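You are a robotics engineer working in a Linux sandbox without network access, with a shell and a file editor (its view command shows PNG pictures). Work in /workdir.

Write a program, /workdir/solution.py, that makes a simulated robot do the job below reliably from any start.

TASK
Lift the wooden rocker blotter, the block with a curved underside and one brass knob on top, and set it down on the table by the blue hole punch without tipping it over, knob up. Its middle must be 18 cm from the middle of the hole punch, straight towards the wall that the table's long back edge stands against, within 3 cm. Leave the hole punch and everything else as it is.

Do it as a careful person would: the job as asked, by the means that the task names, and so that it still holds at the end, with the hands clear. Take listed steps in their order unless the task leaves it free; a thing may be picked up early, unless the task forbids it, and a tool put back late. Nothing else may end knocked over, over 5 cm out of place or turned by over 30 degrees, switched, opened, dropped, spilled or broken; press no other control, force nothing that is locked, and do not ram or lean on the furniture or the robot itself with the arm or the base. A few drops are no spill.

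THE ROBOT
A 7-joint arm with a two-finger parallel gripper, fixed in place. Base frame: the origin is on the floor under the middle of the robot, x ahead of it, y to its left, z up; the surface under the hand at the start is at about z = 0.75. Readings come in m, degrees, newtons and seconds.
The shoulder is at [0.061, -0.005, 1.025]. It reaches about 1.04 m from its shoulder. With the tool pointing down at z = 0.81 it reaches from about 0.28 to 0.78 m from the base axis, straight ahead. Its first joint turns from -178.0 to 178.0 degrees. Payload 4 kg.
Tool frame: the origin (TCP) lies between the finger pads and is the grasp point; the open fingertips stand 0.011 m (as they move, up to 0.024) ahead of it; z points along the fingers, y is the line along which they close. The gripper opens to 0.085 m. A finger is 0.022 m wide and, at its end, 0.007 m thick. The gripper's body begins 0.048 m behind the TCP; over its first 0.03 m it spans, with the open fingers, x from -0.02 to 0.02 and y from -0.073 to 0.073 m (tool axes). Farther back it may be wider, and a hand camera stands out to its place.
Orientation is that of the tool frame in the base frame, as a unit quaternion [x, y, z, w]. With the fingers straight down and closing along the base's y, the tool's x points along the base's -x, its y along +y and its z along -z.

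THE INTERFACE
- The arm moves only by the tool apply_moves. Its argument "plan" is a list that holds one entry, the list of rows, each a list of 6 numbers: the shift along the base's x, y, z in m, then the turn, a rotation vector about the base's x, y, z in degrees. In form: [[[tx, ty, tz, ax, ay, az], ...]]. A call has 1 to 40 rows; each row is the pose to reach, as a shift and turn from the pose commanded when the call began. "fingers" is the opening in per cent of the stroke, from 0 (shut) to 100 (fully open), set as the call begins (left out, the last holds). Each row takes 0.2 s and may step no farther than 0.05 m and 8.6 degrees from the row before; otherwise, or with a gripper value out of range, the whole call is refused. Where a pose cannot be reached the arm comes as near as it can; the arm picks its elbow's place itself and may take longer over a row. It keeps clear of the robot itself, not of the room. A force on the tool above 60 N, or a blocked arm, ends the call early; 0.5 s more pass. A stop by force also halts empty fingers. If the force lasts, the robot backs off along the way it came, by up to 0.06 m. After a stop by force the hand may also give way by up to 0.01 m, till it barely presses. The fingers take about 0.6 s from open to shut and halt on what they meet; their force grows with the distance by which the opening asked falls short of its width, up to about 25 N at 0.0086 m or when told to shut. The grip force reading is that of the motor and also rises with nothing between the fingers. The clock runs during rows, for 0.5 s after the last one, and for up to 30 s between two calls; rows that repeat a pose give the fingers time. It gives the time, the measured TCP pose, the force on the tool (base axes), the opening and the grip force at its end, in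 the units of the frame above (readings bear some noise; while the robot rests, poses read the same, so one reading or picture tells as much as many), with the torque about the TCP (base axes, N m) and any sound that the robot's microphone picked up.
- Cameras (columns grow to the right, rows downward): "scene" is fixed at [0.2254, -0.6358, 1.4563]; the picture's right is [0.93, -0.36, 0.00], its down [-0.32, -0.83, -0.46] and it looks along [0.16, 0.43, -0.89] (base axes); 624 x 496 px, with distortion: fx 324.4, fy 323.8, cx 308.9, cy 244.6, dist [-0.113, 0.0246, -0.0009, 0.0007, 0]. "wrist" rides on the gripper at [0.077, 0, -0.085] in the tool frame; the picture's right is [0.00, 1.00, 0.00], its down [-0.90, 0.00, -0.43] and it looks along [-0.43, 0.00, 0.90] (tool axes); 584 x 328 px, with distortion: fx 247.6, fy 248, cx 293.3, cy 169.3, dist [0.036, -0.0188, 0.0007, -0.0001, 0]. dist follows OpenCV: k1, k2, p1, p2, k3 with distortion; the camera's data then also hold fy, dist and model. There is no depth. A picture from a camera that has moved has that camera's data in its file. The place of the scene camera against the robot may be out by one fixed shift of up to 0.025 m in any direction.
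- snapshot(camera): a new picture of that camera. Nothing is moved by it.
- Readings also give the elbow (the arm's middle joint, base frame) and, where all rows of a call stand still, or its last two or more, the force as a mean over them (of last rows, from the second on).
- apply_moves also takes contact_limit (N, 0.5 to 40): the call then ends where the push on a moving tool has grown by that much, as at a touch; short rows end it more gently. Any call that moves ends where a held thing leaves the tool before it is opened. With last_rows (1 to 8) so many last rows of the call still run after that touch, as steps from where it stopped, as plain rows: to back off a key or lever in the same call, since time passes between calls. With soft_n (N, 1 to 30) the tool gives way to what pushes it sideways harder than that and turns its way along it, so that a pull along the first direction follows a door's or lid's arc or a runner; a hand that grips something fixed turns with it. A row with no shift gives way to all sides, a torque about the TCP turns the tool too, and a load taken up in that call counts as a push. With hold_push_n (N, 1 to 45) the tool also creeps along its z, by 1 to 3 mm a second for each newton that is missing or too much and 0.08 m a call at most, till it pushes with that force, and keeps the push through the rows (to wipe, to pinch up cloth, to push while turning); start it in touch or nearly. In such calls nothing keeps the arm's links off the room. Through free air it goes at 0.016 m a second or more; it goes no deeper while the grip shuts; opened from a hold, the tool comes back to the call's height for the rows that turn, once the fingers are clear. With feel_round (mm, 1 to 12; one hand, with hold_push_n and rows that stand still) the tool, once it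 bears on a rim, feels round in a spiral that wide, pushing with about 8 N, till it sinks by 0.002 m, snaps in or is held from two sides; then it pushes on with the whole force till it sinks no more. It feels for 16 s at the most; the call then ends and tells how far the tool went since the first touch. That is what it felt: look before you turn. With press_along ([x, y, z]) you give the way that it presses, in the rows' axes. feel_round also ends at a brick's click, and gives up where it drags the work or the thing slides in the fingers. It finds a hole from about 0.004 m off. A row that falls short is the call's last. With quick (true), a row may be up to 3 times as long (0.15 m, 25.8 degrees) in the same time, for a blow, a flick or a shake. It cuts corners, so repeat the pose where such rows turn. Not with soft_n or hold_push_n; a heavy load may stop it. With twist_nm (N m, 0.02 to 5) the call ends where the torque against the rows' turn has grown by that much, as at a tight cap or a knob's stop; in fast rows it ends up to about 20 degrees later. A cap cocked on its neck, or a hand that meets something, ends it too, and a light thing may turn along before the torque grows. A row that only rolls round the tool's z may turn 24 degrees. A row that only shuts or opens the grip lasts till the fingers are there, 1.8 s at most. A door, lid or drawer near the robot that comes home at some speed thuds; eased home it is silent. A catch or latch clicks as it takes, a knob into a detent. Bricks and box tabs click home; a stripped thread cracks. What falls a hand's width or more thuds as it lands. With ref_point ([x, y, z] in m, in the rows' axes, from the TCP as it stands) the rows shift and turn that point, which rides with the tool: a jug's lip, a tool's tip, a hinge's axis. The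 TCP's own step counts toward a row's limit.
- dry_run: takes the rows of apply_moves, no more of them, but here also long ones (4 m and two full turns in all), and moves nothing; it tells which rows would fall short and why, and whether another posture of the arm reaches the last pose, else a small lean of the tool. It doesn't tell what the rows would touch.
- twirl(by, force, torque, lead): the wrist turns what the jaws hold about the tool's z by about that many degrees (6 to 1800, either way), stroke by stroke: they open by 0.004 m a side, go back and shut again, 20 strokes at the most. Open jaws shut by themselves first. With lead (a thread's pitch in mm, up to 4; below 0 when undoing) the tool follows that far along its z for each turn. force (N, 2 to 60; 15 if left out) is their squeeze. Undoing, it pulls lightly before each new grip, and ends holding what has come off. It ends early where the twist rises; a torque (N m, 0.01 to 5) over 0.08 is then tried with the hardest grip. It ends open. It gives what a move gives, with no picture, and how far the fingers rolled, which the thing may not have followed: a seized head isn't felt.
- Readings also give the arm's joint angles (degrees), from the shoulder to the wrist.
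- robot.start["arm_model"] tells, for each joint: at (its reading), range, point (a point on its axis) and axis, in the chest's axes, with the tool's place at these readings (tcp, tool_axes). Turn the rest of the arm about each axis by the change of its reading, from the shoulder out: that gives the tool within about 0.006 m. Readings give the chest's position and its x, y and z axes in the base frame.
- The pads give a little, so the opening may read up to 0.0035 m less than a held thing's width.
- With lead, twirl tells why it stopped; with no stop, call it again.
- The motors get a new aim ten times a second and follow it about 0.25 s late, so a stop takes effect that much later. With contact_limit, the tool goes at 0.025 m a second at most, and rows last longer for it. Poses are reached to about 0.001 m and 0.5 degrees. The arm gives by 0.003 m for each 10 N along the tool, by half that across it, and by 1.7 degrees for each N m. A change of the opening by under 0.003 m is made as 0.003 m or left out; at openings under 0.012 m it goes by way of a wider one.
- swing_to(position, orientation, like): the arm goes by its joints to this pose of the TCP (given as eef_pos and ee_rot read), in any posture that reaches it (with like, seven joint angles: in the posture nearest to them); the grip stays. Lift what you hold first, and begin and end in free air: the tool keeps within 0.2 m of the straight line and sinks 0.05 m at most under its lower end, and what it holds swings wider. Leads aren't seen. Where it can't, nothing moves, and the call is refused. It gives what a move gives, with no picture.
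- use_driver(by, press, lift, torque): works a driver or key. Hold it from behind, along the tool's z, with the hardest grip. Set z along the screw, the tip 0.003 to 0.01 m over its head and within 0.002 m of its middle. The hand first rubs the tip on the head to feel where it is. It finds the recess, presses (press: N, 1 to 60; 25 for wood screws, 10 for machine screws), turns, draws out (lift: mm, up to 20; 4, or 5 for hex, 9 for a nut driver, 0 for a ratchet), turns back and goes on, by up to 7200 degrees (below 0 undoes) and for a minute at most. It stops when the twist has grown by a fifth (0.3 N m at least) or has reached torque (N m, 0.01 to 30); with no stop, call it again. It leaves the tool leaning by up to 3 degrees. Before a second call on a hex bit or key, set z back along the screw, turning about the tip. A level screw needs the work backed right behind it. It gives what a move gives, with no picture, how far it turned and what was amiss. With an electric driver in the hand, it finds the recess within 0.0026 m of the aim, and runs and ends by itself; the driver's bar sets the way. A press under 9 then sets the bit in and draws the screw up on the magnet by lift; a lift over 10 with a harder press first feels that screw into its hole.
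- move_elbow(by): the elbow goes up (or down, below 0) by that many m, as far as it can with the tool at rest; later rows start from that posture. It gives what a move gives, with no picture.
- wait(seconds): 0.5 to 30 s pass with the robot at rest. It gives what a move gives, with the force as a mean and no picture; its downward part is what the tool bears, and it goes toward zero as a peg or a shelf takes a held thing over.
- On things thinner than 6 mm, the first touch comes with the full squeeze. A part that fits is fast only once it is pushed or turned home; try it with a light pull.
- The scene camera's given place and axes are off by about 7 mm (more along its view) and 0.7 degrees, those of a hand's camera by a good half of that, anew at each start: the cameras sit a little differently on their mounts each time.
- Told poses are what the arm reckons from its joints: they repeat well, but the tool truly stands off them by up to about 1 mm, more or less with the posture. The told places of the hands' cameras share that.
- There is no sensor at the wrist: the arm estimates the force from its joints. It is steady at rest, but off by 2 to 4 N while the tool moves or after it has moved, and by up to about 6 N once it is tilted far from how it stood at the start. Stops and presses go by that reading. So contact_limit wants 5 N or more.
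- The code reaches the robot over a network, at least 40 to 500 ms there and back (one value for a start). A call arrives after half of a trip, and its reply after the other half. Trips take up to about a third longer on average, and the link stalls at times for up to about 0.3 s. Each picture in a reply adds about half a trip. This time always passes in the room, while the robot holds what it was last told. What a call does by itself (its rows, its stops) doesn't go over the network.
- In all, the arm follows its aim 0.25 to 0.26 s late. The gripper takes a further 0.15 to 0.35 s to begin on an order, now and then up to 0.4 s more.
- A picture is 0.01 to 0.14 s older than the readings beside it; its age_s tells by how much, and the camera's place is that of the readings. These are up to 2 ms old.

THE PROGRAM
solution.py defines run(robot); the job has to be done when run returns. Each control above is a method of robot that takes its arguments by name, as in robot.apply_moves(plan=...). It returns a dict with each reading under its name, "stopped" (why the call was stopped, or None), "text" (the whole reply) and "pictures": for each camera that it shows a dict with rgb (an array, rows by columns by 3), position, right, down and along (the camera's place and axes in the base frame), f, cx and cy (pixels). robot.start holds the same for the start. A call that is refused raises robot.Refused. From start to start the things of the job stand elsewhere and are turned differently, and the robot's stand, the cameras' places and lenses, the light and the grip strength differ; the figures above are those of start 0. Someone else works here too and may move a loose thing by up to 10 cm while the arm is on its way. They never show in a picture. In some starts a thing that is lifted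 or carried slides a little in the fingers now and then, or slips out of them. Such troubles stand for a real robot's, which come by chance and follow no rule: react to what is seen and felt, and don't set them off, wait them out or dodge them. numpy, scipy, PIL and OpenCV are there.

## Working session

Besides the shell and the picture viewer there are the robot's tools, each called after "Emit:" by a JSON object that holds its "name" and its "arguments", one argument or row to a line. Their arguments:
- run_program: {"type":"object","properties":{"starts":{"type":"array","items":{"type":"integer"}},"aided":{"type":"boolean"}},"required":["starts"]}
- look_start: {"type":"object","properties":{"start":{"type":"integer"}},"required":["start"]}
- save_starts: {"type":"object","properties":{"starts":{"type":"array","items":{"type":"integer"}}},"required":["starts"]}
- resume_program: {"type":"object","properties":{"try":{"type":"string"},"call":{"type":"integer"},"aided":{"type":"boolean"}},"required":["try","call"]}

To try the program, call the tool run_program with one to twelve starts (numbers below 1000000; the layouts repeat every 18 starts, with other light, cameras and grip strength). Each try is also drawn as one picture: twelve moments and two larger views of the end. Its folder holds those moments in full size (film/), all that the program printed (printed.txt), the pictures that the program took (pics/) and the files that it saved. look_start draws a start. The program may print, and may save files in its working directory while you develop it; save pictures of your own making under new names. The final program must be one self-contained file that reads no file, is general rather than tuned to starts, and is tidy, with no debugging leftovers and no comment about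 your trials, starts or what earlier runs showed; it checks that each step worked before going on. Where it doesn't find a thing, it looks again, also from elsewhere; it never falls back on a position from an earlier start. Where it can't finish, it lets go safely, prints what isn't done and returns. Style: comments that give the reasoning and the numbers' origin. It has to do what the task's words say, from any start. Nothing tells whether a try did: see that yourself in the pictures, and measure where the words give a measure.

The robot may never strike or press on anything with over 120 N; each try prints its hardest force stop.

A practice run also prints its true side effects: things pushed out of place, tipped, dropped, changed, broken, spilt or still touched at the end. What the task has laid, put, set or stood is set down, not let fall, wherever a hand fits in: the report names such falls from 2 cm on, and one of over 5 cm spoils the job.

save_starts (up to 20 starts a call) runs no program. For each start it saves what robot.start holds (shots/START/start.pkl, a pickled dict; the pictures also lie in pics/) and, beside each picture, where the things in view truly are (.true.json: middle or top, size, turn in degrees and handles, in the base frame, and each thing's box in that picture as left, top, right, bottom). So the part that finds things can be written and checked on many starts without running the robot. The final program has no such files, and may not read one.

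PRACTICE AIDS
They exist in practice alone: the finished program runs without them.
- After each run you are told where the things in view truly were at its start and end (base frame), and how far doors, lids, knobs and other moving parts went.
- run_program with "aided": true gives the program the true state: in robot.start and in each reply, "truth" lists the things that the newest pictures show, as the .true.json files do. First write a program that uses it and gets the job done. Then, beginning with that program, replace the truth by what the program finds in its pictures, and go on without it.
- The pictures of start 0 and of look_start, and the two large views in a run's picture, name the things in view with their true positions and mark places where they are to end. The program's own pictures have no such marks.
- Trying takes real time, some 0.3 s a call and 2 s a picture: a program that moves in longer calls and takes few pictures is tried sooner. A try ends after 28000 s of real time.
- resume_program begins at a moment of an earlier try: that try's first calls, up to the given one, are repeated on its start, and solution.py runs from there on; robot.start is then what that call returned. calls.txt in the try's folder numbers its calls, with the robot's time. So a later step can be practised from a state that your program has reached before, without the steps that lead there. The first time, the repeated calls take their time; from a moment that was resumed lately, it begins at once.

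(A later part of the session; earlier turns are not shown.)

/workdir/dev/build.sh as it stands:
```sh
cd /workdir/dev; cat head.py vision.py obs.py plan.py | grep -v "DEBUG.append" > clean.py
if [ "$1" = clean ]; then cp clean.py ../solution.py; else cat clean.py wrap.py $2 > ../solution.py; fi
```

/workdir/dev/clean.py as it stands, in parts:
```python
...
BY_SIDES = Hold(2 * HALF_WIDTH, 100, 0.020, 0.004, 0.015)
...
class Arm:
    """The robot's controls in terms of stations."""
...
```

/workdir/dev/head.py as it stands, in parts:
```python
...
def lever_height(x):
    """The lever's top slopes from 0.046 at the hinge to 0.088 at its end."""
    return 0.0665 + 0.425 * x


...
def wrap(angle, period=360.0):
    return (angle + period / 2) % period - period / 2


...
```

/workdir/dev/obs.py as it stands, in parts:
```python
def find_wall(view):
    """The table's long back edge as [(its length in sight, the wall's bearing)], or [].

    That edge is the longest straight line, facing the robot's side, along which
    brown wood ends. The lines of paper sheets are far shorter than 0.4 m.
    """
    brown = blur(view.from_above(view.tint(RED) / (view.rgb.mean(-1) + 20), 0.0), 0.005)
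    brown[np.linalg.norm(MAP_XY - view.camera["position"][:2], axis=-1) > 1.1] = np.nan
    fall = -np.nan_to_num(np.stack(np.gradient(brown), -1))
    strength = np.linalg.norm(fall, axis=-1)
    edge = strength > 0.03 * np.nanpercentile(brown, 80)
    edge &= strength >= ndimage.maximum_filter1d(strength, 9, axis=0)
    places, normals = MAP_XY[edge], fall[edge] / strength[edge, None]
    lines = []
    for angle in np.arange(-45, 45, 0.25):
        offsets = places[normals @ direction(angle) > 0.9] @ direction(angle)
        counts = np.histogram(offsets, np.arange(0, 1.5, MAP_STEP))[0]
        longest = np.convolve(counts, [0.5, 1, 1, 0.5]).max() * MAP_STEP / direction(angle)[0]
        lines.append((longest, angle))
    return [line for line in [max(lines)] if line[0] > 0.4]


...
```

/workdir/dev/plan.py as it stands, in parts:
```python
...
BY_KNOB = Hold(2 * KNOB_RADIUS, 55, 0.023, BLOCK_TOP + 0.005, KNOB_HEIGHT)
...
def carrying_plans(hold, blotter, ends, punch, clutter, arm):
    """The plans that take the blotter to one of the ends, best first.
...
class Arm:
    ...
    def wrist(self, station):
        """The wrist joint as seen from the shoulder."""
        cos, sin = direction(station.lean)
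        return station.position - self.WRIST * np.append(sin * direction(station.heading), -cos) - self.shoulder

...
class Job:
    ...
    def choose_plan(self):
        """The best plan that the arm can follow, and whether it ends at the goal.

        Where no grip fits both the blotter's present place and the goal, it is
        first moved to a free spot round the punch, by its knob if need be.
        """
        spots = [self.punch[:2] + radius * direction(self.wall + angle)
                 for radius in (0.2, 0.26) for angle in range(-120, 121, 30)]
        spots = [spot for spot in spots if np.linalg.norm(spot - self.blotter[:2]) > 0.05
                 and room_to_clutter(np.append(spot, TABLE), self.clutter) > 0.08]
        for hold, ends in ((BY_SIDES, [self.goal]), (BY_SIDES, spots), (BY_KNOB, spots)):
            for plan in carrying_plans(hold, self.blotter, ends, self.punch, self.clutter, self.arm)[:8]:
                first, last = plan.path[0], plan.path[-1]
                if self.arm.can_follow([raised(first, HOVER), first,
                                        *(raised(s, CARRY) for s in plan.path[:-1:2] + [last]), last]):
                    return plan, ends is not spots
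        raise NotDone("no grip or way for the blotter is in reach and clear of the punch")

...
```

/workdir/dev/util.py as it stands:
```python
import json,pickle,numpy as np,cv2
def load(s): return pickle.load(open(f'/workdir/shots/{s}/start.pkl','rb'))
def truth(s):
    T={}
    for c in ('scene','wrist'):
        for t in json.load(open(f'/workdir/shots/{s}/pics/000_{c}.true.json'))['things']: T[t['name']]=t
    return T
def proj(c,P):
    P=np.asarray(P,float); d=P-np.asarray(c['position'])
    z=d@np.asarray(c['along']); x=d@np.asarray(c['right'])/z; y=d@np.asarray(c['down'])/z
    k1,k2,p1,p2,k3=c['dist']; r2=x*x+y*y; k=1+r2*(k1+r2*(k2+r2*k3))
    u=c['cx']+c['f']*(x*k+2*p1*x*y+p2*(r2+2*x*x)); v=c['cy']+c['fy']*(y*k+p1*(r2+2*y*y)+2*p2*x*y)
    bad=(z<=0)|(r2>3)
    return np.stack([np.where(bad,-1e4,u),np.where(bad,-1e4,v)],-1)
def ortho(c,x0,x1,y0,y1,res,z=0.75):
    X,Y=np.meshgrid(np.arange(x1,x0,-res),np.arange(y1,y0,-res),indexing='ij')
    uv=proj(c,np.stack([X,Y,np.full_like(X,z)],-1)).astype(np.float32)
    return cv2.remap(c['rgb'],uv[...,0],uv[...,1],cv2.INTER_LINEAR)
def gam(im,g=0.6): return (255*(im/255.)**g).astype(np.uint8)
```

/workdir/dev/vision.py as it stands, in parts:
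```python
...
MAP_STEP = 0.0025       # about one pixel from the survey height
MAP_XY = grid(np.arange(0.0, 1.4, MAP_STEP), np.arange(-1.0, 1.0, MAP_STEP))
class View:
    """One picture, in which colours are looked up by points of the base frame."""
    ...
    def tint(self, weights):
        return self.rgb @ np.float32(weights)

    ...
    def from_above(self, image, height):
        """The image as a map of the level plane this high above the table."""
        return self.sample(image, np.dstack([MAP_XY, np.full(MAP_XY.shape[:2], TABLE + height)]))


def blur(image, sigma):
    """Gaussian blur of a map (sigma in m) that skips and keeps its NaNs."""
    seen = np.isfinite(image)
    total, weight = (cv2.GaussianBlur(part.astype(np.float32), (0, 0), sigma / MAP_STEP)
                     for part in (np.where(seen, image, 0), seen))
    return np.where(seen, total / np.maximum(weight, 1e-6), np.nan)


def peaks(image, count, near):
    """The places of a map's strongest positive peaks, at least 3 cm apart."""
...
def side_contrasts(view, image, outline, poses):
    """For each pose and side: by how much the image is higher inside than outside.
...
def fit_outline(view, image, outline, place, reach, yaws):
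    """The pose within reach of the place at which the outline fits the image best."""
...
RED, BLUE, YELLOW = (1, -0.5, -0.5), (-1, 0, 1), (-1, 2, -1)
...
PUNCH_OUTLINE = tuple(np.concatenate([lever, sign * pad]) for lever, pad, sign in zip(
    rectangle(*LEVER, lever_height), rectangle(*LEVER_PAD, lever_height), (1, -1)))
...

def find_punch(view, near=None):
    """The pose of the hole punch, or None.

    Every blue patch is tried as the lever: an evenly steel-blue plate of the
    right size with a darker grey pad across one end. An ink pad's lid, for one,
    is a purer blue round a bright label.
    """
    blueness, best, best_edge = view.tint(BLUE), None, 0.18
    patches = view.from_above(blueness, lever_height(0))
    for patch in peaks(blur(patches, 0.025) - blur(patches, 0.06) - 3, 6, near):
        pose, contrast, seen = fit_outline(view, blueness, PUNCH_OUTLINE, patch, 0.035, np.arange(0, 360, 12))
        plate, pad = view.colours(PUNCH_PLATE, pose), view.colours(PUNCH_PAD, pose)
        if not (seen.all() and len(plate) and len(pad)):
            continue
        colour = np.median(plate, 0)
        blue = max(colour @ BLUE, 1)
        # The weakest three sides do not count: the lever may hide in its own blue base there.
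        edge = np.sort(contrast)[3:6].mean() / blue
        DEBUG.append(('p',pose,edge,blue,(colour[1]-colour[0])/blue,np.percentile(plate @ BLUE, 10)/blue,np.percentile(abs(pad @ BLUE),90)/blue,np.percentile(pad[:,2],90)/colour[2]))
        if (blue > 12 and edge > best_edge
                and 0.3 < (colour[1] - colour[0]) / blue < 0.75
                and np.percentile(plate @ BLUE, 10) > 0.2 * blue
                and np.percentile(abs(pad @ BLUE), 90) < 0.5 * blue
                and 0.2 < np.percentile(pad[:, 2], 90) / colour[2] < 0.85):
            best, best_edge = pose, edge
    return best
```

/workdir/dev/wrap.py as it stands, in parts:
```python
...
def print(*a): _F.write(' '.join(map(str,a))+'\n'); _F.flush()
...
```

View /workdir/dev/m0.png

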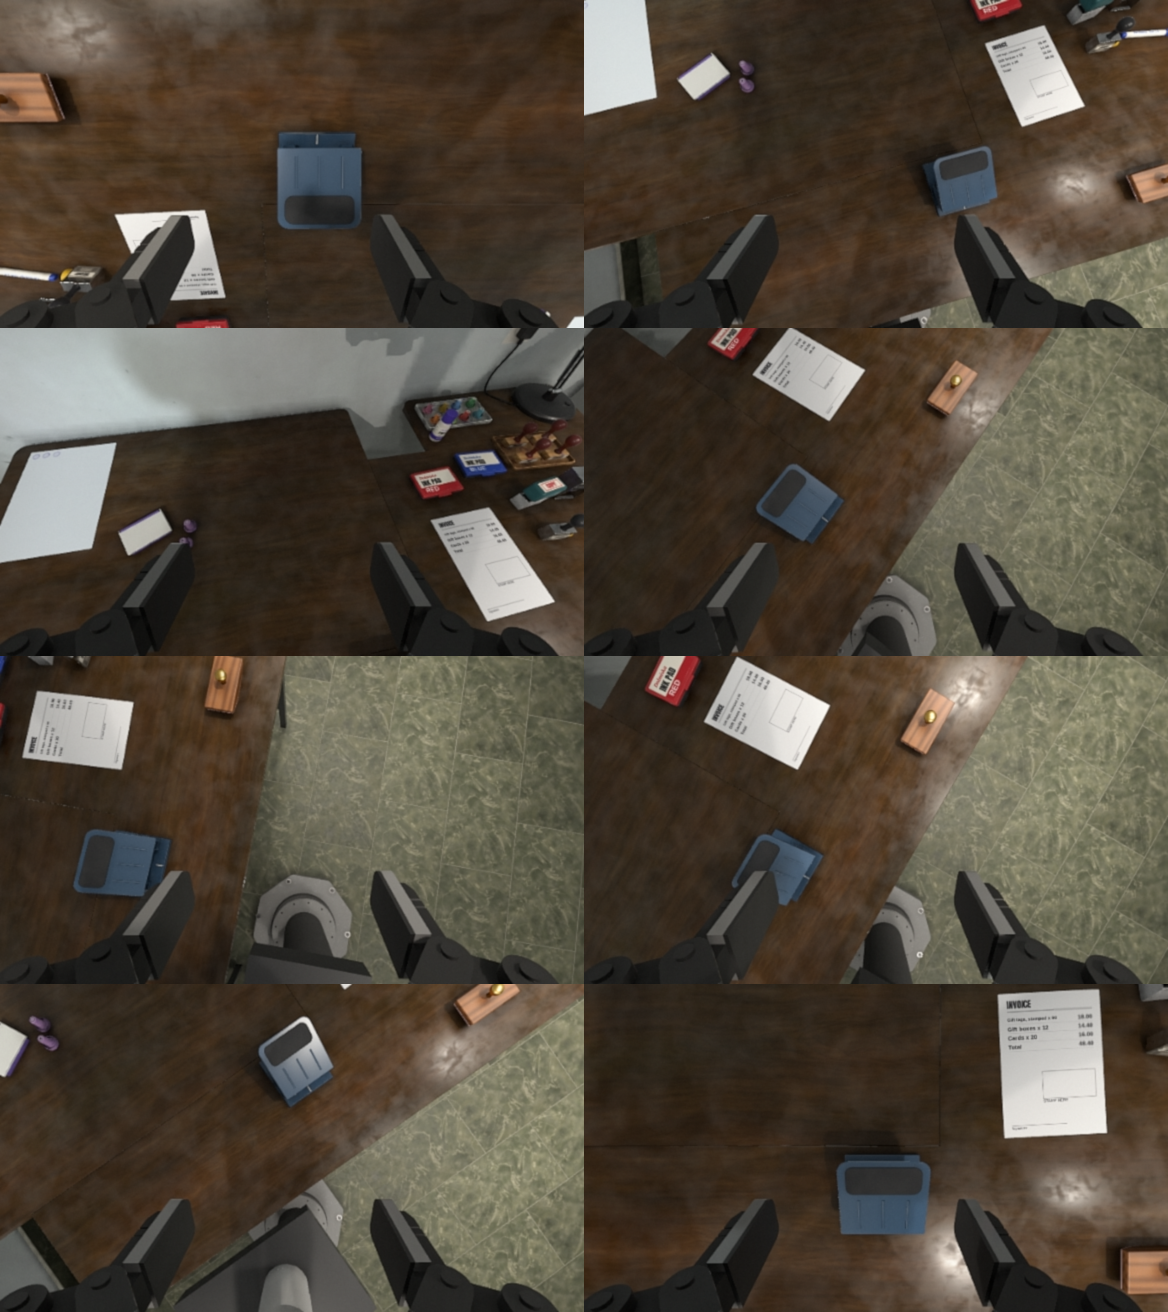

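```bash
cd /workdir/dev; cat > dbg.py <<'E'
import sys,json,glob,cv2,numpy as np
DEBUG=[]
exec(open('/workdir/dev/head.py').read()+open('/workdir/dev/vision.py').read()+open('/workdir/dev/obs.py').read())
np.set_printoptions(precision=3,suppress=True,linewidth=200)
def loadpic(f):
    c=json.load(open(f[:-4]+'.json')); c['rgb']=cv2.imread(f)[...,::-1].copy()
    if 'f' not in c: c['f']=c['fx']
    return View(c,'wrist' in f)
if __name__=='__main__':
  for f in sys.argv[2:]:
    v=loadpic(f); DEBUG.clear()
    print(f,(find_punch if sys.argv[1]=='p' else find_blotter)(v))
    for d in DEBUG: print('   ',d[1],np.round(d[2:],2))
E
cat ../runs/007_start18/pics/005_wrist.json | head -40; python3 dbg.py p ../runs/007_start18/pics/0{05,11,13,19,22}_wrist.png
```

```text
{"position": [0.4038, -0.0964, 1.2701], "right": [-0.2631, -0.9648, -0.0016], "down": [-0.9516, 0.2597, -0.1644], "along": [0.159, -0.0418, -0.9864], "f": 247.6, "cx": 293.3, "cy": 169.3, "fy": 248.0, "dist": [0.036, -0.0188, 0.0007, -0.0001, 0], "model": "radial", "age_s": 0.127}../runs/007_start18/pics/005_wrist.png None
    [  0.777   0.261 252.9  ] [0.49 5.39 1.07 0.48 7.8  0.39]
    [  0.496  -0.466 188.4  ] [ 2.    1.   -2.92 -8.75 44.83  0.21]
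    [ 0.654 -0.448  9.9  ] [ 1.48  1.   -0.39 -4.9  21.49  0.18]
../runs/007_start18/pics/011_wrist.png None
    [  0.479  -0.492 201.   ] [ 2.12  1.   -2.38 -8.25 39.76  0.24]
    [ 0.626 -0.437 48.   ] [ 2.43  1.   -0.76 -4.96 26.04  0.58]
    [  0.154  -0.188 263.7  ] [ 0.92  1.   -0.47 -4.19  8.61  3.46]
    [ 0.275 -0.61   4.5  ] [  4.1    1.   -11.95 -28.59  74.15   0.95]
../runs/007_start18/pics/013_wrist.png None
    [  0.468  -0.5   198.9  ] [ 2.33  1.   -1.98 -7.71 38.7   1.01]
    [ 0.202 -0.626 41.1  ] [  2.14   1.   -10.99 -31.17  39.81   0.81]
    [  0.34   -0.614 192.6  ] [  3.14   1.   -21.78 -45.31  92.3    1.93]
    [  0.213  -0.398 348.6  ] [  1.28   1.    -4.79 -26.89  40.18   0.71]
../runs/007_start18/pics/019_wrist.png [  0.412  -0.262 348.6  ]
    [  0.412  -0.262 348.6  ] [ 0.48 21.24  0.45  0.64  0.11  0.66]
    [  0.195  -0.086 343.2  ] [ 1.29  1.   -1.09 -4.32 26.09  1.7 ]
    [  0.692   0.073 144.6  ] [  2.41   1.   -10.11 -21.    24.2    1.  ]
    [  0.292  -0.548 276.   ] [  5.86   1.   -17.66 -41.99  87.08   1.14]
../runs/007_start18/pics/022_wrist.png [ 0.414 -0.268  0.   ]
    [ 0.414 -0.268  0.   ] [ 0.91 36.15  0.52  0.89  0.04  0.49]
    [  0.547  -0.465 272.4  ] [ 4.35  1.   -2.32 -8.08  8.62  1.07]
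```

```bash
cd /workdir/dev; cat > d2.py <<'E'
from dbg import *
for f in ['005','011','013']:
    view=loadpic(f'../runs/007_start18/pics/{f}_wrist.png')
    blueness=view.tint(BLUE); patches=view.from_above(blueness,lever_height(0))
    m=blur(patches,0.025)-blur(patches,0.06)-3
    for p in peaks(m,6,None):
        i=np.round((p-MAP_XY[0,0])/MAP_STEP).astype(int)
        print(f,p,m[i[0],i[1]],*fit_outline(view,blueness,PUNCH_OUTLINE,p,0.035,np.arange(0,360,12)))
    print('true',side_contrasts(view,blueness,PUNCH_OUTLINE,np.array([[0.414,-0.268,0]])))
E
python3 d2.py
```

```text
005 [ 0.393 -0.27 ] 27.124445 [ 0.416 -0.267 -0.3  ] [25.185  0.     8.385 43.516 11.348 22.052 15.84  17.484] [ True False  True  True  True  True  True  True]
005 [ 0.703 -0.628] 15.2773285 [  0.663  -0.657 111.9  ] [ 1.553  0.447 23.927  0.    -0.821  2.347 45.062 -0.9  ] [ True  True  True False  True  True  True False]
005 [0.432 0.4  ] 10.953281 [  0.453   0.369 258.   ] [0.193 0.552 3.707 0.    0.901 3.078 2.623 0.   ] [False  True  True False  True  True  True False]
005 [0.768 0.302] 8.988537 [  0.777   0.261 252.9  ] [ 0.142  0.225  3.495 18.411  0.193 12.331  1.579  2.776] [ True  True  True  True  True  True  True  True]
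005 [ 0.532 -0.478] 7.3972397 [  0.496  -0.466 188.4  ] [ 0.938  0.129  0.685  3.433  1.475 17.293  2.158  2.376] [ True  True  True  True  True  True  True  True]
005 [ 0.635 -0.443] 7.3844585 [ 0.654 -0.448  9.9  ] [31.304  0.379  7.736  0.109  0.532  3.534  0.351  0.279] [ True  True  True  True  True  True  True  True]
true (array([[21.341,  0.   ,  7.283, 38.799, 12.419, 18.957, 16.731, 13.607]]), array([[1.   , 0.   , 0.733, 0.9  , 1.   , 1.   , 1.   , 1.   ]]))
011 [ 0.393 -0.273] 26.906622 [ 0.421 -0.269 -0.3  ] [30.162  2.864 28.71  34.148 17.057 19.889 20.622 13.934] [ True  True False  True  True  True  True  True]
011 [ 0.515 -0.505] 7.0475435 [  0.479  -0.492 201.   ] [0.103 0.265 1.363 4.047 0.208 6.943 3.367 1.633] [ True  True  True  True  True  True  True  True]
011 [ 0.863 -0.4  ] 6.1347456 [  0.832  -0.403 110.4  ] [ 3.047  0.     8.632  0.59  -0.689  0.442  0.594  0.167] [ True False  True  True  True  True  True  True]
011 [ 0.62  -0.468] 5.4183874 [ 0.626 -0.437 48.   ] [5.3   0.41  1.749 5.655 0.882 3.128 0.893 2.422] [ True  True  True  True  True  True  True  True]
011 [ 0.17  -0.158] 5.283017 [  0.154  -0.188 263.7  ] [1.194 0.063 6.629 0.971 0.859 0.938 0.778 0.179] [ True  True  True  True  True  True  True  True]
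011 [ 0.24  -0.623] 2.1716423 [ 0.275 -0.61   4.5  ] [ 1.811 -0.657  2.925  0.266  7.559 22.247 13.717 -0.804] [ True  True  True  True  True  True  True  True]
true (array([[-7.601,  0.302, 27.232, 33.409,  3.355,  3.018, 17.782, 12.816]]), array([[1.   , 0.8  , 0.167, 1.   , 1.   , 1.   , 0.767, 1.   ]]))
013 [ 0.39  -0.288] 28.18058 [ 0.425 -0.273  0.6  ] [34.765  9.378  0.    33.03  22.234 23.483 22.272 17.559] [ True False False  True  True  True False  True]
013 [ 0.74  -0.618] 15.002287 [  0.703  -0.654 135.9  ] [12.897  0.     0.     0.    -7.495  0.     0.    40.146] [False False False False False False False  True]
013 [ 0.5   -0.515] 7.1625795 [  0.468  -0.5   198.9  ] [ 1.148  0.174  1.682  4.398 -1.099  7.82   2.764  2.541] [ True  True  True  True  True  True  True  True]
013 [ 0.182 -0.6  ] 3.1513538 [ 0.202 -0.626 41.1  ] [2.273 0.897 0.36  2.442 0.873 4.603 3.605 1.706] [ True  True  True  True  True  True  True  True]
013 [ 0.378 -0.653] 1.2642288 [  0.34   -0.614 192.6  ] [ 4.949 -2.346  0.867  1.983  2.473 15.616  0.824 29.952] [ True  True  True  True  True  True  True  True]
013 [ 0.177 -0.413] 1.0789471 [  0.213  -0.398 348.6  ] [1.98  1.39  1.329 1.134 0.796 2.899 0.315 0.598] [ True  True  True  True  True  True  True  True]
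true (array([[-17.9  ,  -5.494,   0.   ,  11.479,  -0.012,   0.21 ,   0.   ,  13.009]]), array([[1. , 0.1, 0. , 1. , 1. , 0.6, 0. , 1. ]]))
```

```bash
cd /workdir/dev; nproc; python3 - <<'E'
import re
s=open('vision.py').read()
old=s[s.index("def find_punch"):s.index("def find_wall")]
new=old.replace("""    is a purer blue round a bright label.
""","""    is a purer blue round a bright label. A first search, with no place to look
    near, is followed by a close look, so there a finger may hide three sides.
""").replace("if not (seen.all() and len(plate) and len(pad)):","if seen.sum() < (5 if near is None else 8) or not (len(plate) and len(pad)):")
open('vision.py','w').write(s.replace(old,new))
E
cat > t3.py <<'E'
from dbg import *
import re,multiprocessing as mp
cv2.setNumThreads(1)
def job(a):
    f,P=a; v=loadpic(f); r=find_punch(v)
    return f,P,r
J=[]
for d in sorted(glob.glob('../runs/00[67]*')):
    L=open(d+'/log.txt').read() if glob.glob(d+'/log.txt') else open(d+'/printed.txt').read()
    m=re.findall(r'find_punch \[(.*?)\]',L)[-1]; P=np.array(m.split(),float)
    J+=[(f,P) for f in sorted(glob.glob(d+'/pics/*_wrist.png'))[:7]]
with mp.Pool() as p: R=p.map(job,J)
last=None
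for f,P,r in R:
    d=f.split('/')[2]
    if d!=last: print('\n',d,end=': '); last=d
    print('-' if r is None else '%d/%d'%(1000*np.linalg.norm(r[:2]-P[:2]),wrap(r[2]-P[2])),end=' ')
E
time python3 t3.py
```

```text
2

 006_start21: - 1/1 - - 0/0 - - 
 006_start24: - 3/0 0/0 4/0 0/0 - - 
 006_start26: - 3/0 - 2/0 0/0 0/0 - 
 007_start18: 14/0 - - - - - 5/-11 
 007_start19: - 1/0 - - 0/0 - - 
 007_start20: - 1/0 - 5/0 1/0 - - 
 007_start22: 5/-3 1/0 - - 0/0 - - 
 007_start23: - 1/0 - - 0/0 - - 
 007_start25: - 2/0 - - 0/0 - - 
 007_start27: - 3/0 - 5/0 0/0 - - 
 007_start28: - 5/0 2/0 5/0 0/0 - - 
 007_start29: - - - 6/0 0/0 - - 
 007_start30: - 4/0 1/0 11/0 0/0 - - Traceback (most recent call last):
  File "<stdin>", line 3, in <module>
ValueError: substring not found

real	2m12.305s
user	3m50.802s
sys	0m24.856s
```

```bash
cd /workdir/dev; python3 - <<'E'
s=open('vision.py').read()
i=s.index("def find_punch"); old=s[i:]
new=old.replace("""    is a purer blue round a bright label.
""","""    is a purer blue round a bright label. A first search, with no place to look
    near, is followed by a close look, so there a finger may hide three sides.
""").replace("if not (seen.all() and len(plate) and len(pad)):","if seen.sum() < (5 if near is None else 8) or not (len(plate) and len(pad)):")
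assert new.count('seen.sum()')==1
open('vision.py','w').write(s[:i]+new)
E
time python3 t3.py; grep -c . /dev/null; for d in ../runs/007*; do echo $d $(awk '/measure/{exit} /find_blotter/{printf "%s ", $2}' $d/log.txt); done
```

```text
 006_start21: - 1/1 3/0 - 0/0 - - 
 006_start24: - 3/0 0/0 4/0 0/0 - - 
 006_start26: - 3/0 1/-2 2/0 0/0 0/0 - 
 007_start18: 14/0 1/0 - 6/0 12/0 - 5/-11 
 007_start19: - 1/0 - - 0/0 - - 
 007_start20: - 1/0 3/2 5/0 1/0 - - 
 007_start22: 5/-3 1/0 - - 0/0 - - 
 007_start23: - 1/0 - - 0/0 - - 
 007_start25: - 2/0 - - 0/0 - - 
 007_start27: - 3/0 - 5/0 0/0 - - 
 007_start28: 6/0 5/0 2/0 5/0 0/0 - - 
 007_start29: - - - 6/0 0/0 - - 
 007_start30: - 4/0 1/0 11/0 0/0 - - 0
../runs/007_start18 None None [ None [
../runs/007_start19 [ None [
../runs/007_start20 [ None [
../runs/007_start22 [ None [
../runs/007_start23 None None [ None [
../runs/007_start25 [ None [
../runs/007_start27 [ None [
../runs/007_start28 [ None [
../runs/007_start29 [ None [
../runs/007_start30 [ None [
real	2m9.345s
user	3m45.896s
sys	0m24.400s
```

```bash
cd /workdir/dev; ls ../runs/007_start29/pics | head -8; f=$(ls ../runs/007_start29/pics/*wrist.png | sed -n 2p); python3 dbg.py p $f; python3 - <<E
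import cv2,glob,numpy as np
a=sorted(glob.glob('../runs/007_start29/pics/*wrist.png'))[1:3]; b=sorted(glob.glob('../runs/007_start23/pics/*wrist.png'))[1:5:2]
cv2.imwrite('m0.png',np.vstack([np.hstack([cv2.imread(f) for f in x]) for x in (a,b)]))
E
```

```text
000_scene.json
000_scene.png
000_wrist.json
000_wrist.png
004_wrist.json
004_wrist.png
007_wrist.json
007_wrist.png
../runs/007_start29/pics/004_wrist.png None
    [  0.577  -0.259 264.   ] [ 0.68  8.22  0.63 -1.32  1.54  2.31]
    [  0.61   -0.287 157.5  ] [ 4.37  1.   -1.78 -5.61 13.51  4.19]
    [  0.582  -0.451 174.   ] [  5.66   1.    -5.32 -17.08  72.77   0.28]
    [ 0.869  0.311 99.   ] [ 0.43  1.    1.58 -4.74  5.15  1.  ]
    [  0.681  -0.647 188.4  ] [  2.48   1.   -15.19 -51.4   52.58   1.17]
```

View /workdir/dev/m0.png

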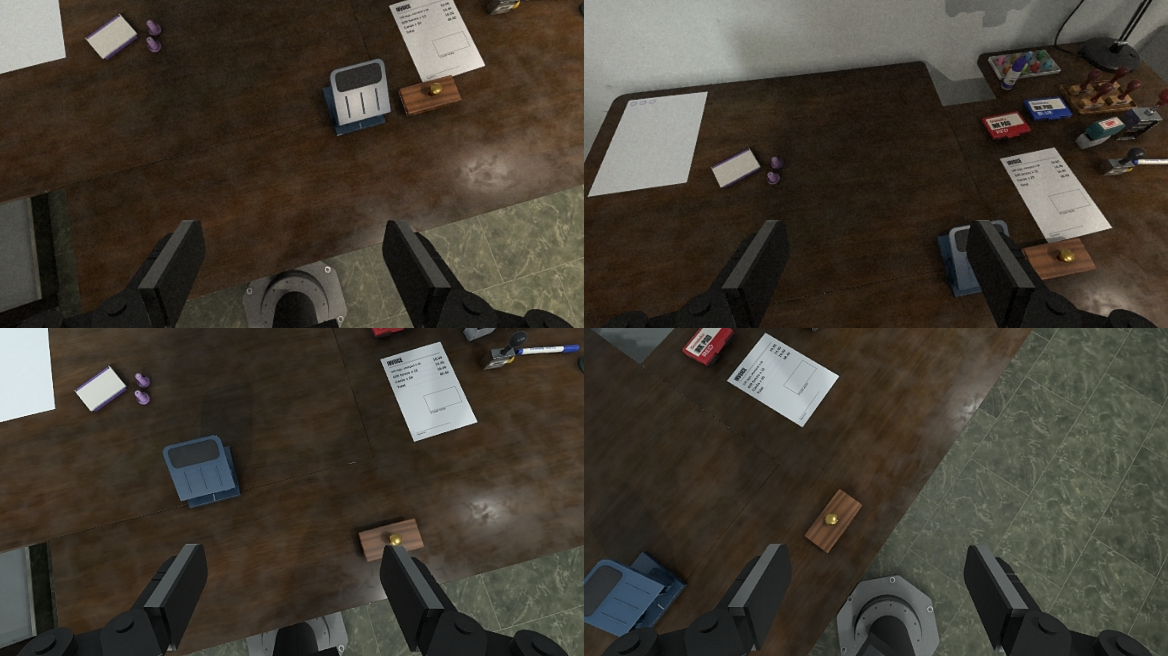

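```bash
cd /workdir/dev; cat > extraB.py <<'E'

_choose=Job.choose_plan
_ST={}
def _choose2(self):
    spot=self.punch[:2]+[-0.103,0.0]
    if not _ST.get('done'):
        if np.linalg.norm(self.blotter[:2]-spot)<0.02: _ST['done']=True; print('=== STAGED')
        else:
            plans=[p for p in carrying_plans(BY_KNOB,self.blotter,[spot],self.punch,self.clutter,self.arm) if abs(p.path[0].heading-p.path[-1].heading)<1]
            print('forced',len(plans),[(round(p.cost,2),round(p.path[0].heading),p.path[0].lean) for p in plans[:4]])
            return plans[0],False
    return _choose(self)
Job.choose_plan=_choose2
E
sh build.sh dev extraB.py
```

```text
(no output)
```

Emit:
{"name": "run_program", "arguments": {
  "starts": [6,16],
  "aided": true
}}

```text
start 6: the program ran to its end; ended at 120 s after 63 calls; force stops 0; side effects: none; picture: runs/008_start6/film.png
truly, at the start (base frame, m): rocker blotter middle [0.406, -0.491, 0.778], turned -90.0 degrees; table top [0.61, -0.358, 0.75], turned -90.0 degrees; hole punch lever middle [0.617, -0.093, 0.818], turned to -0.0 degrees (shut 0.0, open 32.0); hole punch middle [0.613, -0.093, 0.773], turned -90.0 degrees; star stamp middle [0.793, 0.099, 0.763], turned -70.0 degrees; rosette stamp middle [0.833, 0.091, 0.763], turned -125.0 degrees
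truly, at the end (base frame, m): rocker blotter middle [0.793, -0.095, 0.778], turned -135.0 degrees; table top [0.61, -0.358, 0.75], turned -90.0 degrees; hole punch lever middle [0.617, -0.093, 0.818], turned to -0.0 degrees (shut 0.0, open 32.0); hole punch middle [0.613, -0.093, 0.773], turned -90.0 degrees; star stamp middle [0.793, 0.099, 0.763], turned -70.0 degrees; rosette stamp middle [0.833, 0.091, 0.763], turned -125.0 degrees; stamp pad lid middle [0.835, 0.183, 0.758], turned -64.0 degrees; stamp pad middle [0.836, 0.184, 0.757], turned -64.0 degrees
truly, parts that move: hole punch lever turns from 0 (shut) to 32 (open) degrees: -0 at the start, -0 to -0 on the way, -0 at the end; phrase stamp wheel turns from 0 (shut) to 270 (open) degrees: 0 at the start, 0 to 0 on the way, 0 at the end; pre-inked stamp top slides from 0 (shut) to 8 (open) mm: -0 at the start, -0 to -0 on the way, -0 at the end; red ink pad lid turns from 0 (shut) to 125 (open) degrees: -0 at the start, -0 to -0 on the way, -0 at the end

start 16: the program ran to its end; ended at 119 s after 57 calls; force stops 0; side effects: none; picture: runs/008_start16/film.png
truly, at the start (base frame, m): rocker blotter middle [0.45, -0.501, 0.778], turned -90.0 degrees; table top [0.66, -0.358, 0.75], turned -90.0 degrees; hole punch lever middle [0.545, -0.243, 0.818], turned to -0.0 degrees (shut 0.0, open 32.0); hole punch middle [0.542, -0.243, 0.773], turned -90.0 degrees
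truly, at the end (base frame, m): rocker blotter middle [0.725, -0.246, 0.778], turned -70.0 degrees; table top [0.66, -0.358, 0.75], turned -90.0 degrees; hole punch lever middle [0.545, -0.243, 0.818], turned to -0.0 degrees (shut 0.0, open 32.0); hole punch middle [0.542, -0.243, 0.773], turned -90.0 degrees; invoice middle [0.705, -0.525, 0.75], its own corners [[0.596, -0.457, 0.75], [0.604, -0.605, 0.75], [0.814, -0.594, 0.75], [0.806, -0.446, 0.75]], 100% lying open
truly, parts that move: hole punch lever turns from 0 (shut) to 32 (open) degrees: -0 at the start, -0 to -0 on the way, -0 at the end; phrase stamp wheel turns from 0 (shut) to 270 (open) degrees: 0 at the start, 0 to 0 on the way, 0 at the end; pre-inked stamp top slides from 0 (shut) to 8 (open) mm: -0 at the start, -0 to -0 on the way, -0 at the end; red ink pad lid turns from 0 (shut) to 125 (open) degrees: -0 at the start, -0 to -0 on the way, -0 at the end; blue ink pad lid turns from 0 (shut) to 125 (open) degrees: -0 at the start, -0 to -0 on the way, -0 at the end
```

```bash
cd /workdir/runs; for s in 6 16; do echo == $s; grep -E "stopped|slipped|measure|choose_plan|lower|Done|Not done|wait|REFUSED|dry_run|forced|STAGED|fingers': 0|fingers': 55|find_blotter" 008_start$s/log.txt | sed -e 's/ F \[.*J \[[^]]*\]//' | cut -c1-170; done
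```

```text
== 6
  find_blotter [ 0.405 -0.497 90.9  ] cpu 0.2
  find_blotter None cpu 0.1
  find_blotter [ 0.405 -0.491 90.9  ] cpu 0.2
  measure 0.5538 cpu 0.9
forced 18 [(np.float64(0.47), 1, 10), (np.float64(0.5), 1, 15), (np.float64(0.63), -29, 10), (np.float64(0.64), 31, 10)]
apply 31.5 [0.4033, -0.4903, 0.9396] o 0.0474 0.1 {'fingers': 55}  [([0.406, -0.491, 0.778], -90.0, 0)]
  find_blotter [ 0.412 -0.493 85.5  ] cpu 0.2
forced 18 [(np.float64(0.47), -5, 10), (np.float64(0.5), -5, 15), (np.float64(0.61), 25, 10), (np.float64(0.65), 25, 15)]
apply 37.5 [0.4113, -0.4935, 0.9407] o 0.0474 0.0 {'fingers': 55}  [([0.406, -0.491, 0.778], -90.0, 0)]
  find_blotter [ 0.411 -0.494 88.2  ] cpu 0.2
apply 45.7 [0.41, -0.4944, 0.8055] o 0.0237 40.9 {'fingers': 0}  [([0.406, -0.493, 0.778], -90.0, 3)]
apply 55.1 [0.5088, -0.0946, 0.8054] o 0.0237 40.8 {'contact_limit': 6} stopped in row 11: the force on the tool changed by as much as was ask [([0.504, -0.093, 0.778], -
  lower -0.0002 cpu 0.0
apply 56.4 [0.5089, -0.0945, 0.8055] o 0.0466 0.0 {'fingers': 55}  [([0.505, -0.091, 0.778], -92.0, 0)]
  find_blotter [ 0.502 -0.093 90.   ] cpu 0.2
  measure 0.29 cpu 0.8
=== STAGED
  choose_plan (np.float64(0.23), 55, False, 7, 'head 0 0 lean 10') cpu 5.4
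apply 67.7 [0.5004, -0.0927, 0.94] o 0.0466 0.0 {'fingers': 55}  [([0.505, -0.091, 0.778], -92.0, 0)]
  find_blotter [ 0.507 -0.093 88.5  ] cpu 0.2
apply 75.4 [0.5053, -0.0921, 0.806] o 0.0237 41.7 {'fingers': 0}  [([0.505, -0.091, 0.778], -92.0, 1)]
apply 81.8 [0.5109, 0.0786, 0.8171] o 0.0237 40.7 {'contact_limit': 6} stopped in row 5: the force on the tool changed by as much as was aske [([0.51, 0.077, 0.778], -91.
apply 83.1 [0.511, 0.0793, 0.8174] o 0.0237 40.7 {'contact_limit': 6} stopped in row 3: the force on the tool changed by as much as was aske [([0.51, 0.077, 0.778], -91.0
  lower 0.0118 cpu 0.0
apply 84.3 [0.5111, 0.0792, 0.8174] o 0.0474 0.1 {'fingers': 55}  [([0.51, 0.073, 0.778], -91.0, 2)]
  find_blotter None cpu 0.1
  find_blotter [ 0.51   0.073 89.4  ] cpu 0.2
  measure 0.3284 cpu 1.0
  choose_plan (np.float64(0.59), 100, True, 14, 'head 89 44 lean 10') cpu 0.5
  find_blotter [ 0.512  0.075 90.6  ] cpu 0.2
apply 104.2 [0.5127, 0.0732, 0.7767] o 0.0581 40.5 {'fingers': 0}  [([0.512, 0.075, 0.778], -91.0, 1)]
apply 112.8 [0.7914, -0.0964, 0.7831] o 0.0581 40.0 {'contact_limit': 6} stopped in row 8: the force on the tool changed by as much as was aske [([0.792, -0.095, 0.778], 
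apply 114.3 [0.7912, -0.0965, 0.7831] o 0.0581 40.6 {'contact_limit': 6} stopped in row 5: the force on the tool changed by as much as was aske [([0.792, -0.095, 0.778], 
  lower 0.0075 cpu 0.0
  find_blotter [ 0.795 -0.095 46.5  ] cpu 0.3
  measure 0.0025 cpu 0.9
Done: the blotter stands knob up, 0.3 cm from its place as the camera measures it.
== 16
  find_blotter [ 0.454 -0.502 90.9  ] cpu 0.2
  find_blotter None cpu 0.1
  find_blotter [ 0.449 -0.506 90.9  ] cpu 0.3
  measure 0.379 cpu 1.0
forced 37 [(np.float64(0.32), 1, 10), (np.float64(0.35), 1, 15), (np.float64(0.41), 1, 10), (np.float64(0.44), 1, 15)]
apply 31.3 [0.4468, -0.5065, 0.9402] o 0.0472 0.0 {'fingers': 55}  [([0.45, -0.501, 0.778], -90.0, 0)]
  find_blotter [ 0.454 -0.505 89.1  ] cpu 0.2
apply 39.6 [0.4521, -0.5054, 0.8053] o 0.0237 38.5 {'fingers': 0}  [([0.45, -0.504, 0.778], -90.0, 5)]
apply 48.2 [0.4406, -0.2476, 0.8057] o 0.0237 38.8 {'contact_limit': 6} stopped in row 11: the force on the tool changed by as much as was ask [([0.439, -0.246, 0.778], -
  lower 0.0001 cpu 0.0
apply 49.6 [0.4407, -0.2477, 0.8057] o 0.0467 0.0 {'fingers': 55}  [([0.438, -0.242, 0.778], -89.0, 3)]
  find_blotter [ 0.444 -0.248 92.4  ] cpu 0.1
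  measure 0.2819 cpu 0.7
=== STAGED
  choose_plan (np.float64(0.23), 55, False, 7, 'head 2 2 lean 10') cpu 5.7
apply 61.5 [0.4414, -0.2481, 0.9399] o 0.0467 0.0 {'fingers': 55}  [([0.439, -0.243, 0.778], -89.0, 0)]
  find_blotter [ 0.442 -0.248 90.6  ] cpu 0.2
apply 69.3 [0.4409, -0.2475, 0.8062] o 0.0237 38.9 {'fingers': 0}  [([0.439, -0.246, 0.778], -89.0, 5)]
apply 77.6 [0.4452, -0.4208, 0.8061] o 0.0237 38.2 {'contact_limit': 6} stopped in row 11: the force on the tool changed by as much as was ask [([0.443, -0.419, 0.778], -
  lower 0.0005 cpu 0.0
apply 79.3 [0.4452, -0.4208, 0.8061] o 0.0467 0.1 {'fingers': 55}  [([0.443, -0.417, 0.778], -87.0, 2)]
  find_blotter None cpu 0.1
  find_blotter [ 0.442 -0.422 94.5  ] cpu 0.2
  measure 0.3323 cpu 1.0
  choose_plan (np.float64(0.51), 100, True, 14, 'head -85 -70 lean 10') cpu 0.3
  find_blotter [ 0.438 -0.419 94.5  ] cpu 0.2
apply 99.8 [0.4385, -0.4168, 0.7763] o 0.0576 38.2 {'fingers': 0}  [([0.438, -0.417, 0.778], -86.0, 2)]
apply 111.4 [0.7253, -0.245, 0.7763] o 0.0576 39.2 {'contact_limit': 6} stopped in row 12: the force on the tool changed by as much as was ask [([0.725, -0.245, 0.778], -
  lower 0.0007 cpu 0.0
  find_blotter [  0.726  -0.249 110.4  ] cpu 0.2
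  measure 0.0029 cpu 0.8
Done: the blotter stands knob up, 0.3 cm from its place as the camera measures it.
```

View /workdir/runs/008_start6/film.png

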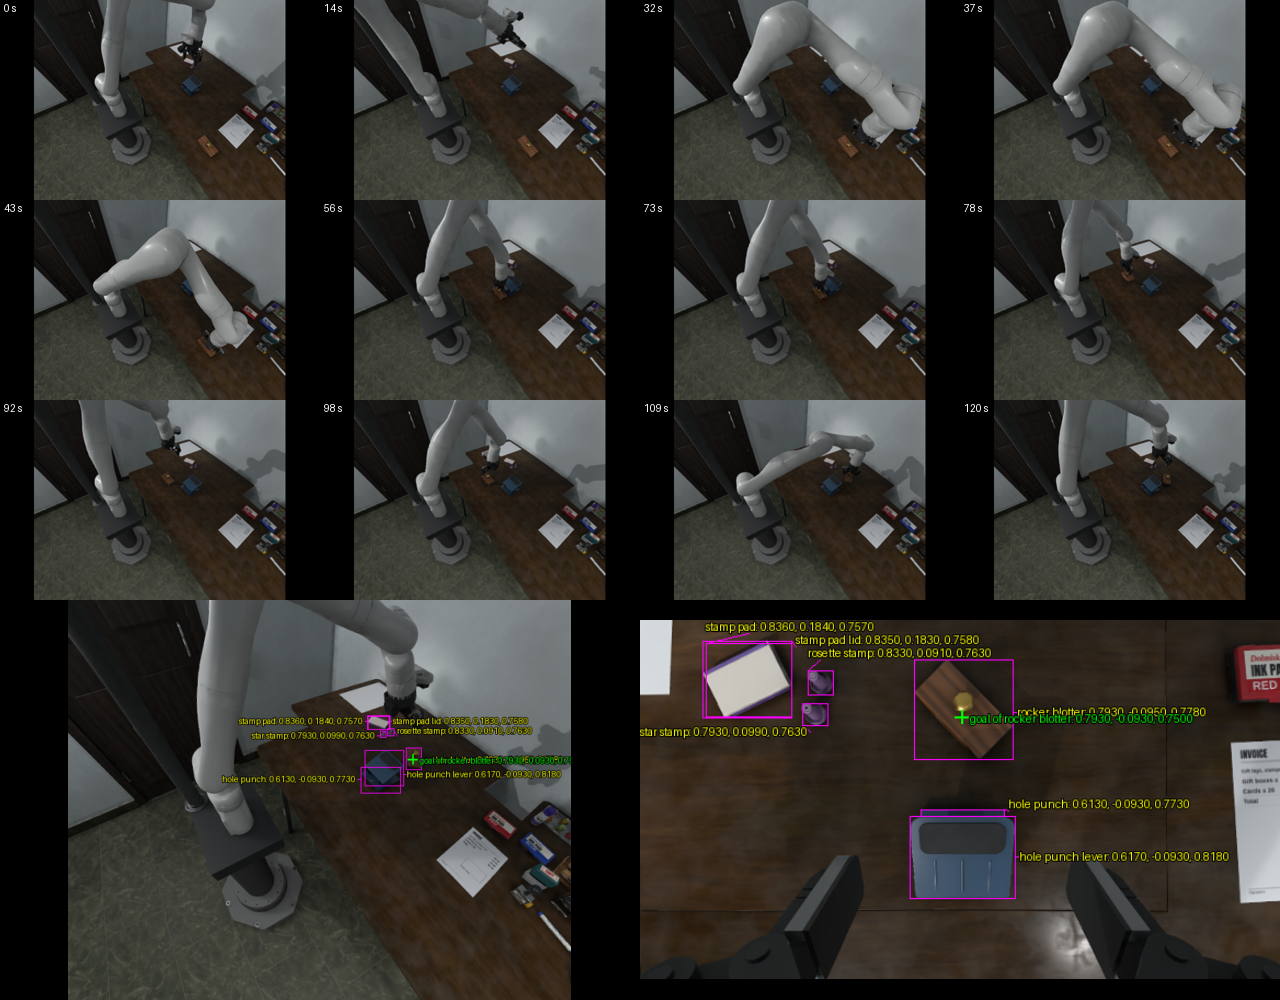

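```bash
cd /workdir/dev; sh build.sh dev; cat > tp2.py <<'E'
import time,pickle
from util import load
exec(open('clean.py').read())
class R: start=load(0)
arm=Arm(R)
cl=np.ones(MAP_XY.shape[:2])
for py in (-0.2,0.05):
 for px in (0.69,0.71,0.73,0.75,0.77,0.79):
    b=np.array([0.42,-0.5,90]);p=np.array([px,py,0.]); out=[]
    for h in (BY_SIDES,BY_KNOB):
        t=time.time(); P=carrying_plans(h,b,[p[:2]+[0.18,0]],p,cl,arm)
        out.append((round(time.time()-t,1),len(P),[(round(q.cost,2),q.path[0].heading.round(),q.path[-1].heading.round(),q.path[0].lean) for q in P[:1]]))
    print(px,py,round(np.hypot(px+.18,py),3),repr(out).replace('np.float64',''))
E
python3 tp2.py; grep -A2 "contact_limit': 8}  " ../runs/00[67]*/log.txt | grep -c "find_punch None"; grep -c punch_has_moved ../runs/00[67]*/log.txt | awk -F: '{s+=$2}END{print s}'
```

```text
0.69 -0.2 0.893 [(0.5, 10, [((1.04), (-90.0), (0.0), 25)]), (3.2, 101, [((0.76), (-30.0), (-15.0), 25)])]
0.71 -0.2 0.912 [(1.0, 3, [((1.2), (-90.0), (0.0), 30)]), (3.6, 118, [((0.79), (0.0), (0.0), 30)])]
0.73 -0.2 0.932 [(0.8, 0, []), (3.9, 57, [((0.98), (0.0), (0.0), 35)])]
0.75 -0.2 0.951 [(1.1, 0, []), (6.0, 8, [((1.37), (-30.0), (-15.0), 35)])]
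0.77 -0.2 0.971 [(0.8, 0, []), (4.8, 0, [])]
0.79 -0.2 0.99 [(0.7, 0, []), (4.3, 0, [])]
0.69 0.05 0.871 [(0.5, 14, [((1.06), (-90.0), (0.0), 20)]), (4.4, 183, [((0.87), (0.0), (0.0), 25)])]
0.71 0.05 0.891 [(0.6, 8, [((1.18), (-90.0), (0.0), 25)]), (3.7, 115, [((0.89), (0.0), (0.0), 25)])]
0.73 0.05 0.911 [(1.2, 2, [((1.36), (-90.0), (0.0), 30)]), (4.7, 122, [((0.95), (0.0), (0.0), 30)])]
0.75 0.05 0.931 [(1.2, 2, [((1.37), (-90.0), (0.0), 30)]), (7.0, 45, [((1.13), (0.0), (0.0), 35)])]
0.77 0.05 0.951 [(1.1, 0, []), (5.8, 0, [])]
0.79 0.05 0.971 [(0.9, 0, []), (5.6, 0, [])]
11
21
```

```bash
cd /workdir/dev; python3 - <<'E'
s=open('plan.py').read()
def rep(a,b):
    global s
    assert s.count(a)==1,a
    s=s.replace(a,b)
rep('''        Where no grip fits both the blotter's present place and the goal, it is
        first moved to a free spot round the punch, by its knob if need be.
''','''        The flat sides give the firmer grip; the knob needs less room. Where no
        grip fits both the blotter's present place and the goal, it is first
        moved to a free spot round the punch.
''')
rep("for hold, ends in ((BY_SIDES, [self.goal]), (BY_SIDES, spots), (BY_KNOB, spots)):","for ends, hold in product(([self.goal], spots), (BY_SIDES, BY_KNOB)):")
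open('plan.py','w').write(s)
E
cat > extraC.py <<'E'

# far goal, which only the knob grip reaches
Job.goal=property(lambda self: np.array([0.925,self.punch[1]+0.02]))
_cp=carrying_plans
def carrying_plans(hold,*a): return _cp(hold,*a) if hold is BY_KNOB else []
E
sh build.sh dev extraC.py
```

```text
(no output)
```

Emit:
{"name": "run_program", "arguments": {
  "starts": [10],
  "aided": true
}}

```text
start 10: the program ran to its end; ended at 468 s after 237 calls; force stops 0; side effects: none; picture: runs/009_start10/film.png
truly, at the start (base frame, m): rocker blotter middle [0.354, -0.527, 0.778], turned -90.0 degrees; table top [0.56, -0.308, 0.75], turned -90.0 degrees; hole punch lever middle [0.69, -0.167, 0.818], turned to -0.0 degrees (shut 0.0, open 32.0); hole punch middle [0.687, -0.167, 0.773], turned -90.0 degrees
truly, at the end (base frame, m): rocker blotter middle [0.354, -0.527, 0.778], turned -90.0 degrees; table top [0.56, -0.308, 0.75], turned -90.0 degrees; phrase stamp middle [0.63, -0.635, 0.794], turned -95.0 degrees; invoice middle [0.605, -0.475, 0.75], its own corners [[0.496, -0.407, 0.75], [0.504, -0.554, 0.75], [0.714, -0.544, 0.75], [0.706, -0.396, 0.75]], 100% lying open; phrase stamp wheel middle [0.63, -0.639, 0.762], turned to 0.0 degrees (shut 0.0, open 270.0); pre-inked stamp top middle [0.715, -0.635, 0.796], slid to -0.0 (shut 0.0, open 0.008); felt pen middle [0.628, -0.766, 0.757], turned -10.0 degrees; pre-inked stamp middle [0.715, -0.635, 0.765], turned -82.0 degrees; seal press die middle [0.57, -0.857, 0.77], slid to -0.0 (shut 0.0, open 0.004); numbering machine knob middle [0.725, -0.735, 0.819], slid to -0.0 (shut 0.0, open 0.015); felt pen cap middle [0.619, -0.821, 0.758], turned -10.0 degrees
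truly, parts that move: hole punch lever turns from 0 (shut) to 32 (open) degrees: -0 at the start, -0 to -0 on the way, -0 at the end; red ink pad lid turns from 0 (shut) to 125 (open) degrees: -0 at the start, -0 to -0 on the way, -0 at the end; phrase stamp wheel turns from 0 (shut) to 270 (open) degrees: 0 at the start, 0 to 0 on the way, 0 at the end; pre-inked stamp top slides from 0 (shut) to 8 (open) mm: -0 at the start, -0 to -0 on the way, -0 at the end; seal press die slides from 0 (shut) to 4 (open) mm: -0 at the start, -0 to -0 on the way, -0 at the end; numbering machine knob slides from 0 (shut) to 15 (open) mm: -0 at the start, -0 to -0 on the way, -0 at the end; seal press lever turns from 0 (shut) to 31 (open) degrees: -0 at the start, -0 to -0 on the way, -0 at the end
```

```bash
cd /workdir/runs; sed -e 's/ F \[.*J \[[^]]*\]//' 009_start10/log.txt | cut -c1-150 | sed -n '12,36p'; tail -4 009_start10/log.txt | cut -c1-150; python3 - <<E
import cv2,glob,numpy as np
a=sorted(glob.glob('009_start10/pics/*wrist.png')); print(a[4:8])
cv2.imwrite('../dev/m0.png',np.hstack([cv2.imread(f) for f in a[5:7]]))
E
```

```text
  find_blotter None cpu 0.1
apply 27.9 [0.3652, -0.552, 1.0089] o 0.0851 0.1 {'fingers': 100}  [([0.354, -0.527, 0.778], -90.0, 0)]
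  find_blotter [ 0.352 -0.529 90.6  ] cpu 0.2
  measure 0.6875 cpu 0.9
  choose_plan (np.float64(1.08), 55, True, 25, 'head -29 -29 lean 35') cpu 4.5
apply 35.2 [0.3457, -0.5264, 0.9397] o 0.0474 0.0 {'fingers': 55}  [([0.354, -0.527, 0.778], -90.0, 0)]
apply 36.5 [0.3477, -0.525, 0.8717] o 0.0474 0.1 {}  [([0.354, -0.527, 0.778], -90.0, 0)]
  find_blotter None cpu 0.2
apply 38.3 [0.3482, -0.5255, 0.9399] o 0.0474 0.1 {}  [([0.354, -0.527, 0.778], -90.0, 0)]
apply 42.3 [0.7127, -0.17, 1.0098] o 0.0851 0.2 {'fingers': 100}  [([0.354, -0.527, 0.778], -90.0, 0)]
  find_punch [ 0.688 -0.169 -0.6  ] cpu 0.6
  find_blotter None cpu 0.1
apply 47.1 [0.3663, -0.5505, 1.0105] o 0.0851 0.2 {'fingers': 100}  [([0.354, -0.527, 0.778], -90.0, 0)]
  find_blotter [ 0.352 -0.529 90.6  ] cpu 0.2
  measure 0.6875 cpu 1.0
  choose_plan (np.float64(1.09), 55, True, 25, 'head -29 -29 lean 35') cpu 5.3
apply 54.7 [0.3474, -0.5267, 0.9407] o 0.0474 0.1 {'fingers': 55}  [([0.354, -0.527, 0.778], -90.0, 0)]
apply 55.9 [0.3467, -0.5256, 0.8711] o 0.0474 0.0 {}  [([0.354, -0.527, 0.778], -90.0, 0)]
  find_blotter None cpu 0.2
apply 58.5 [0.3466, -0.5262, 0.9392] o 0.0474 0.1 {}  [([0.354, -0.527, 0.778], -90.0, 0)]
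apply 62.5 [0.7145, -0.1702, 1.0114] o 0.0851 0.1 {'fingers': 100}  [([0.354, -0.527, 0.778], -90.0, 0)]
  find_punch [ 0.687 -0.169 -0.6  ] cpu 0.6
  find_blotter None cpu 0.1
apply 67.4 [0.3655, -0.5515, 1.0095] o 0.0851 0.0 {'fingers': 100}  [([0.354, -0.527, 0.778], -90.0, 0)]
  find_blotter [ 0.353 -0.529 90.6  ] cpu 0.2
  find_blotter [ 0.352 -0.529 90.6  ] cpu 0.2
  measure 0.6879 cpu 0.9
Not done: the blotter was not set down at its place; it lies 68.8 cm from it.
wait 468.3 [0.3658, -0.5515, 1.0092] o 0.0851 0.1 F [-1.2, -0.6, 2.8] J [-59  28   3  81  -3  45   2] {}  [([0.354, -0.527, 0.778], -90.0, 0)]
['009_start10/pics/012_wrist.png', '009_start10/pics/014_wrist.png', '009_start10/pics/019_wrist.png', '009_start10/pics/023_wrist.png']
```

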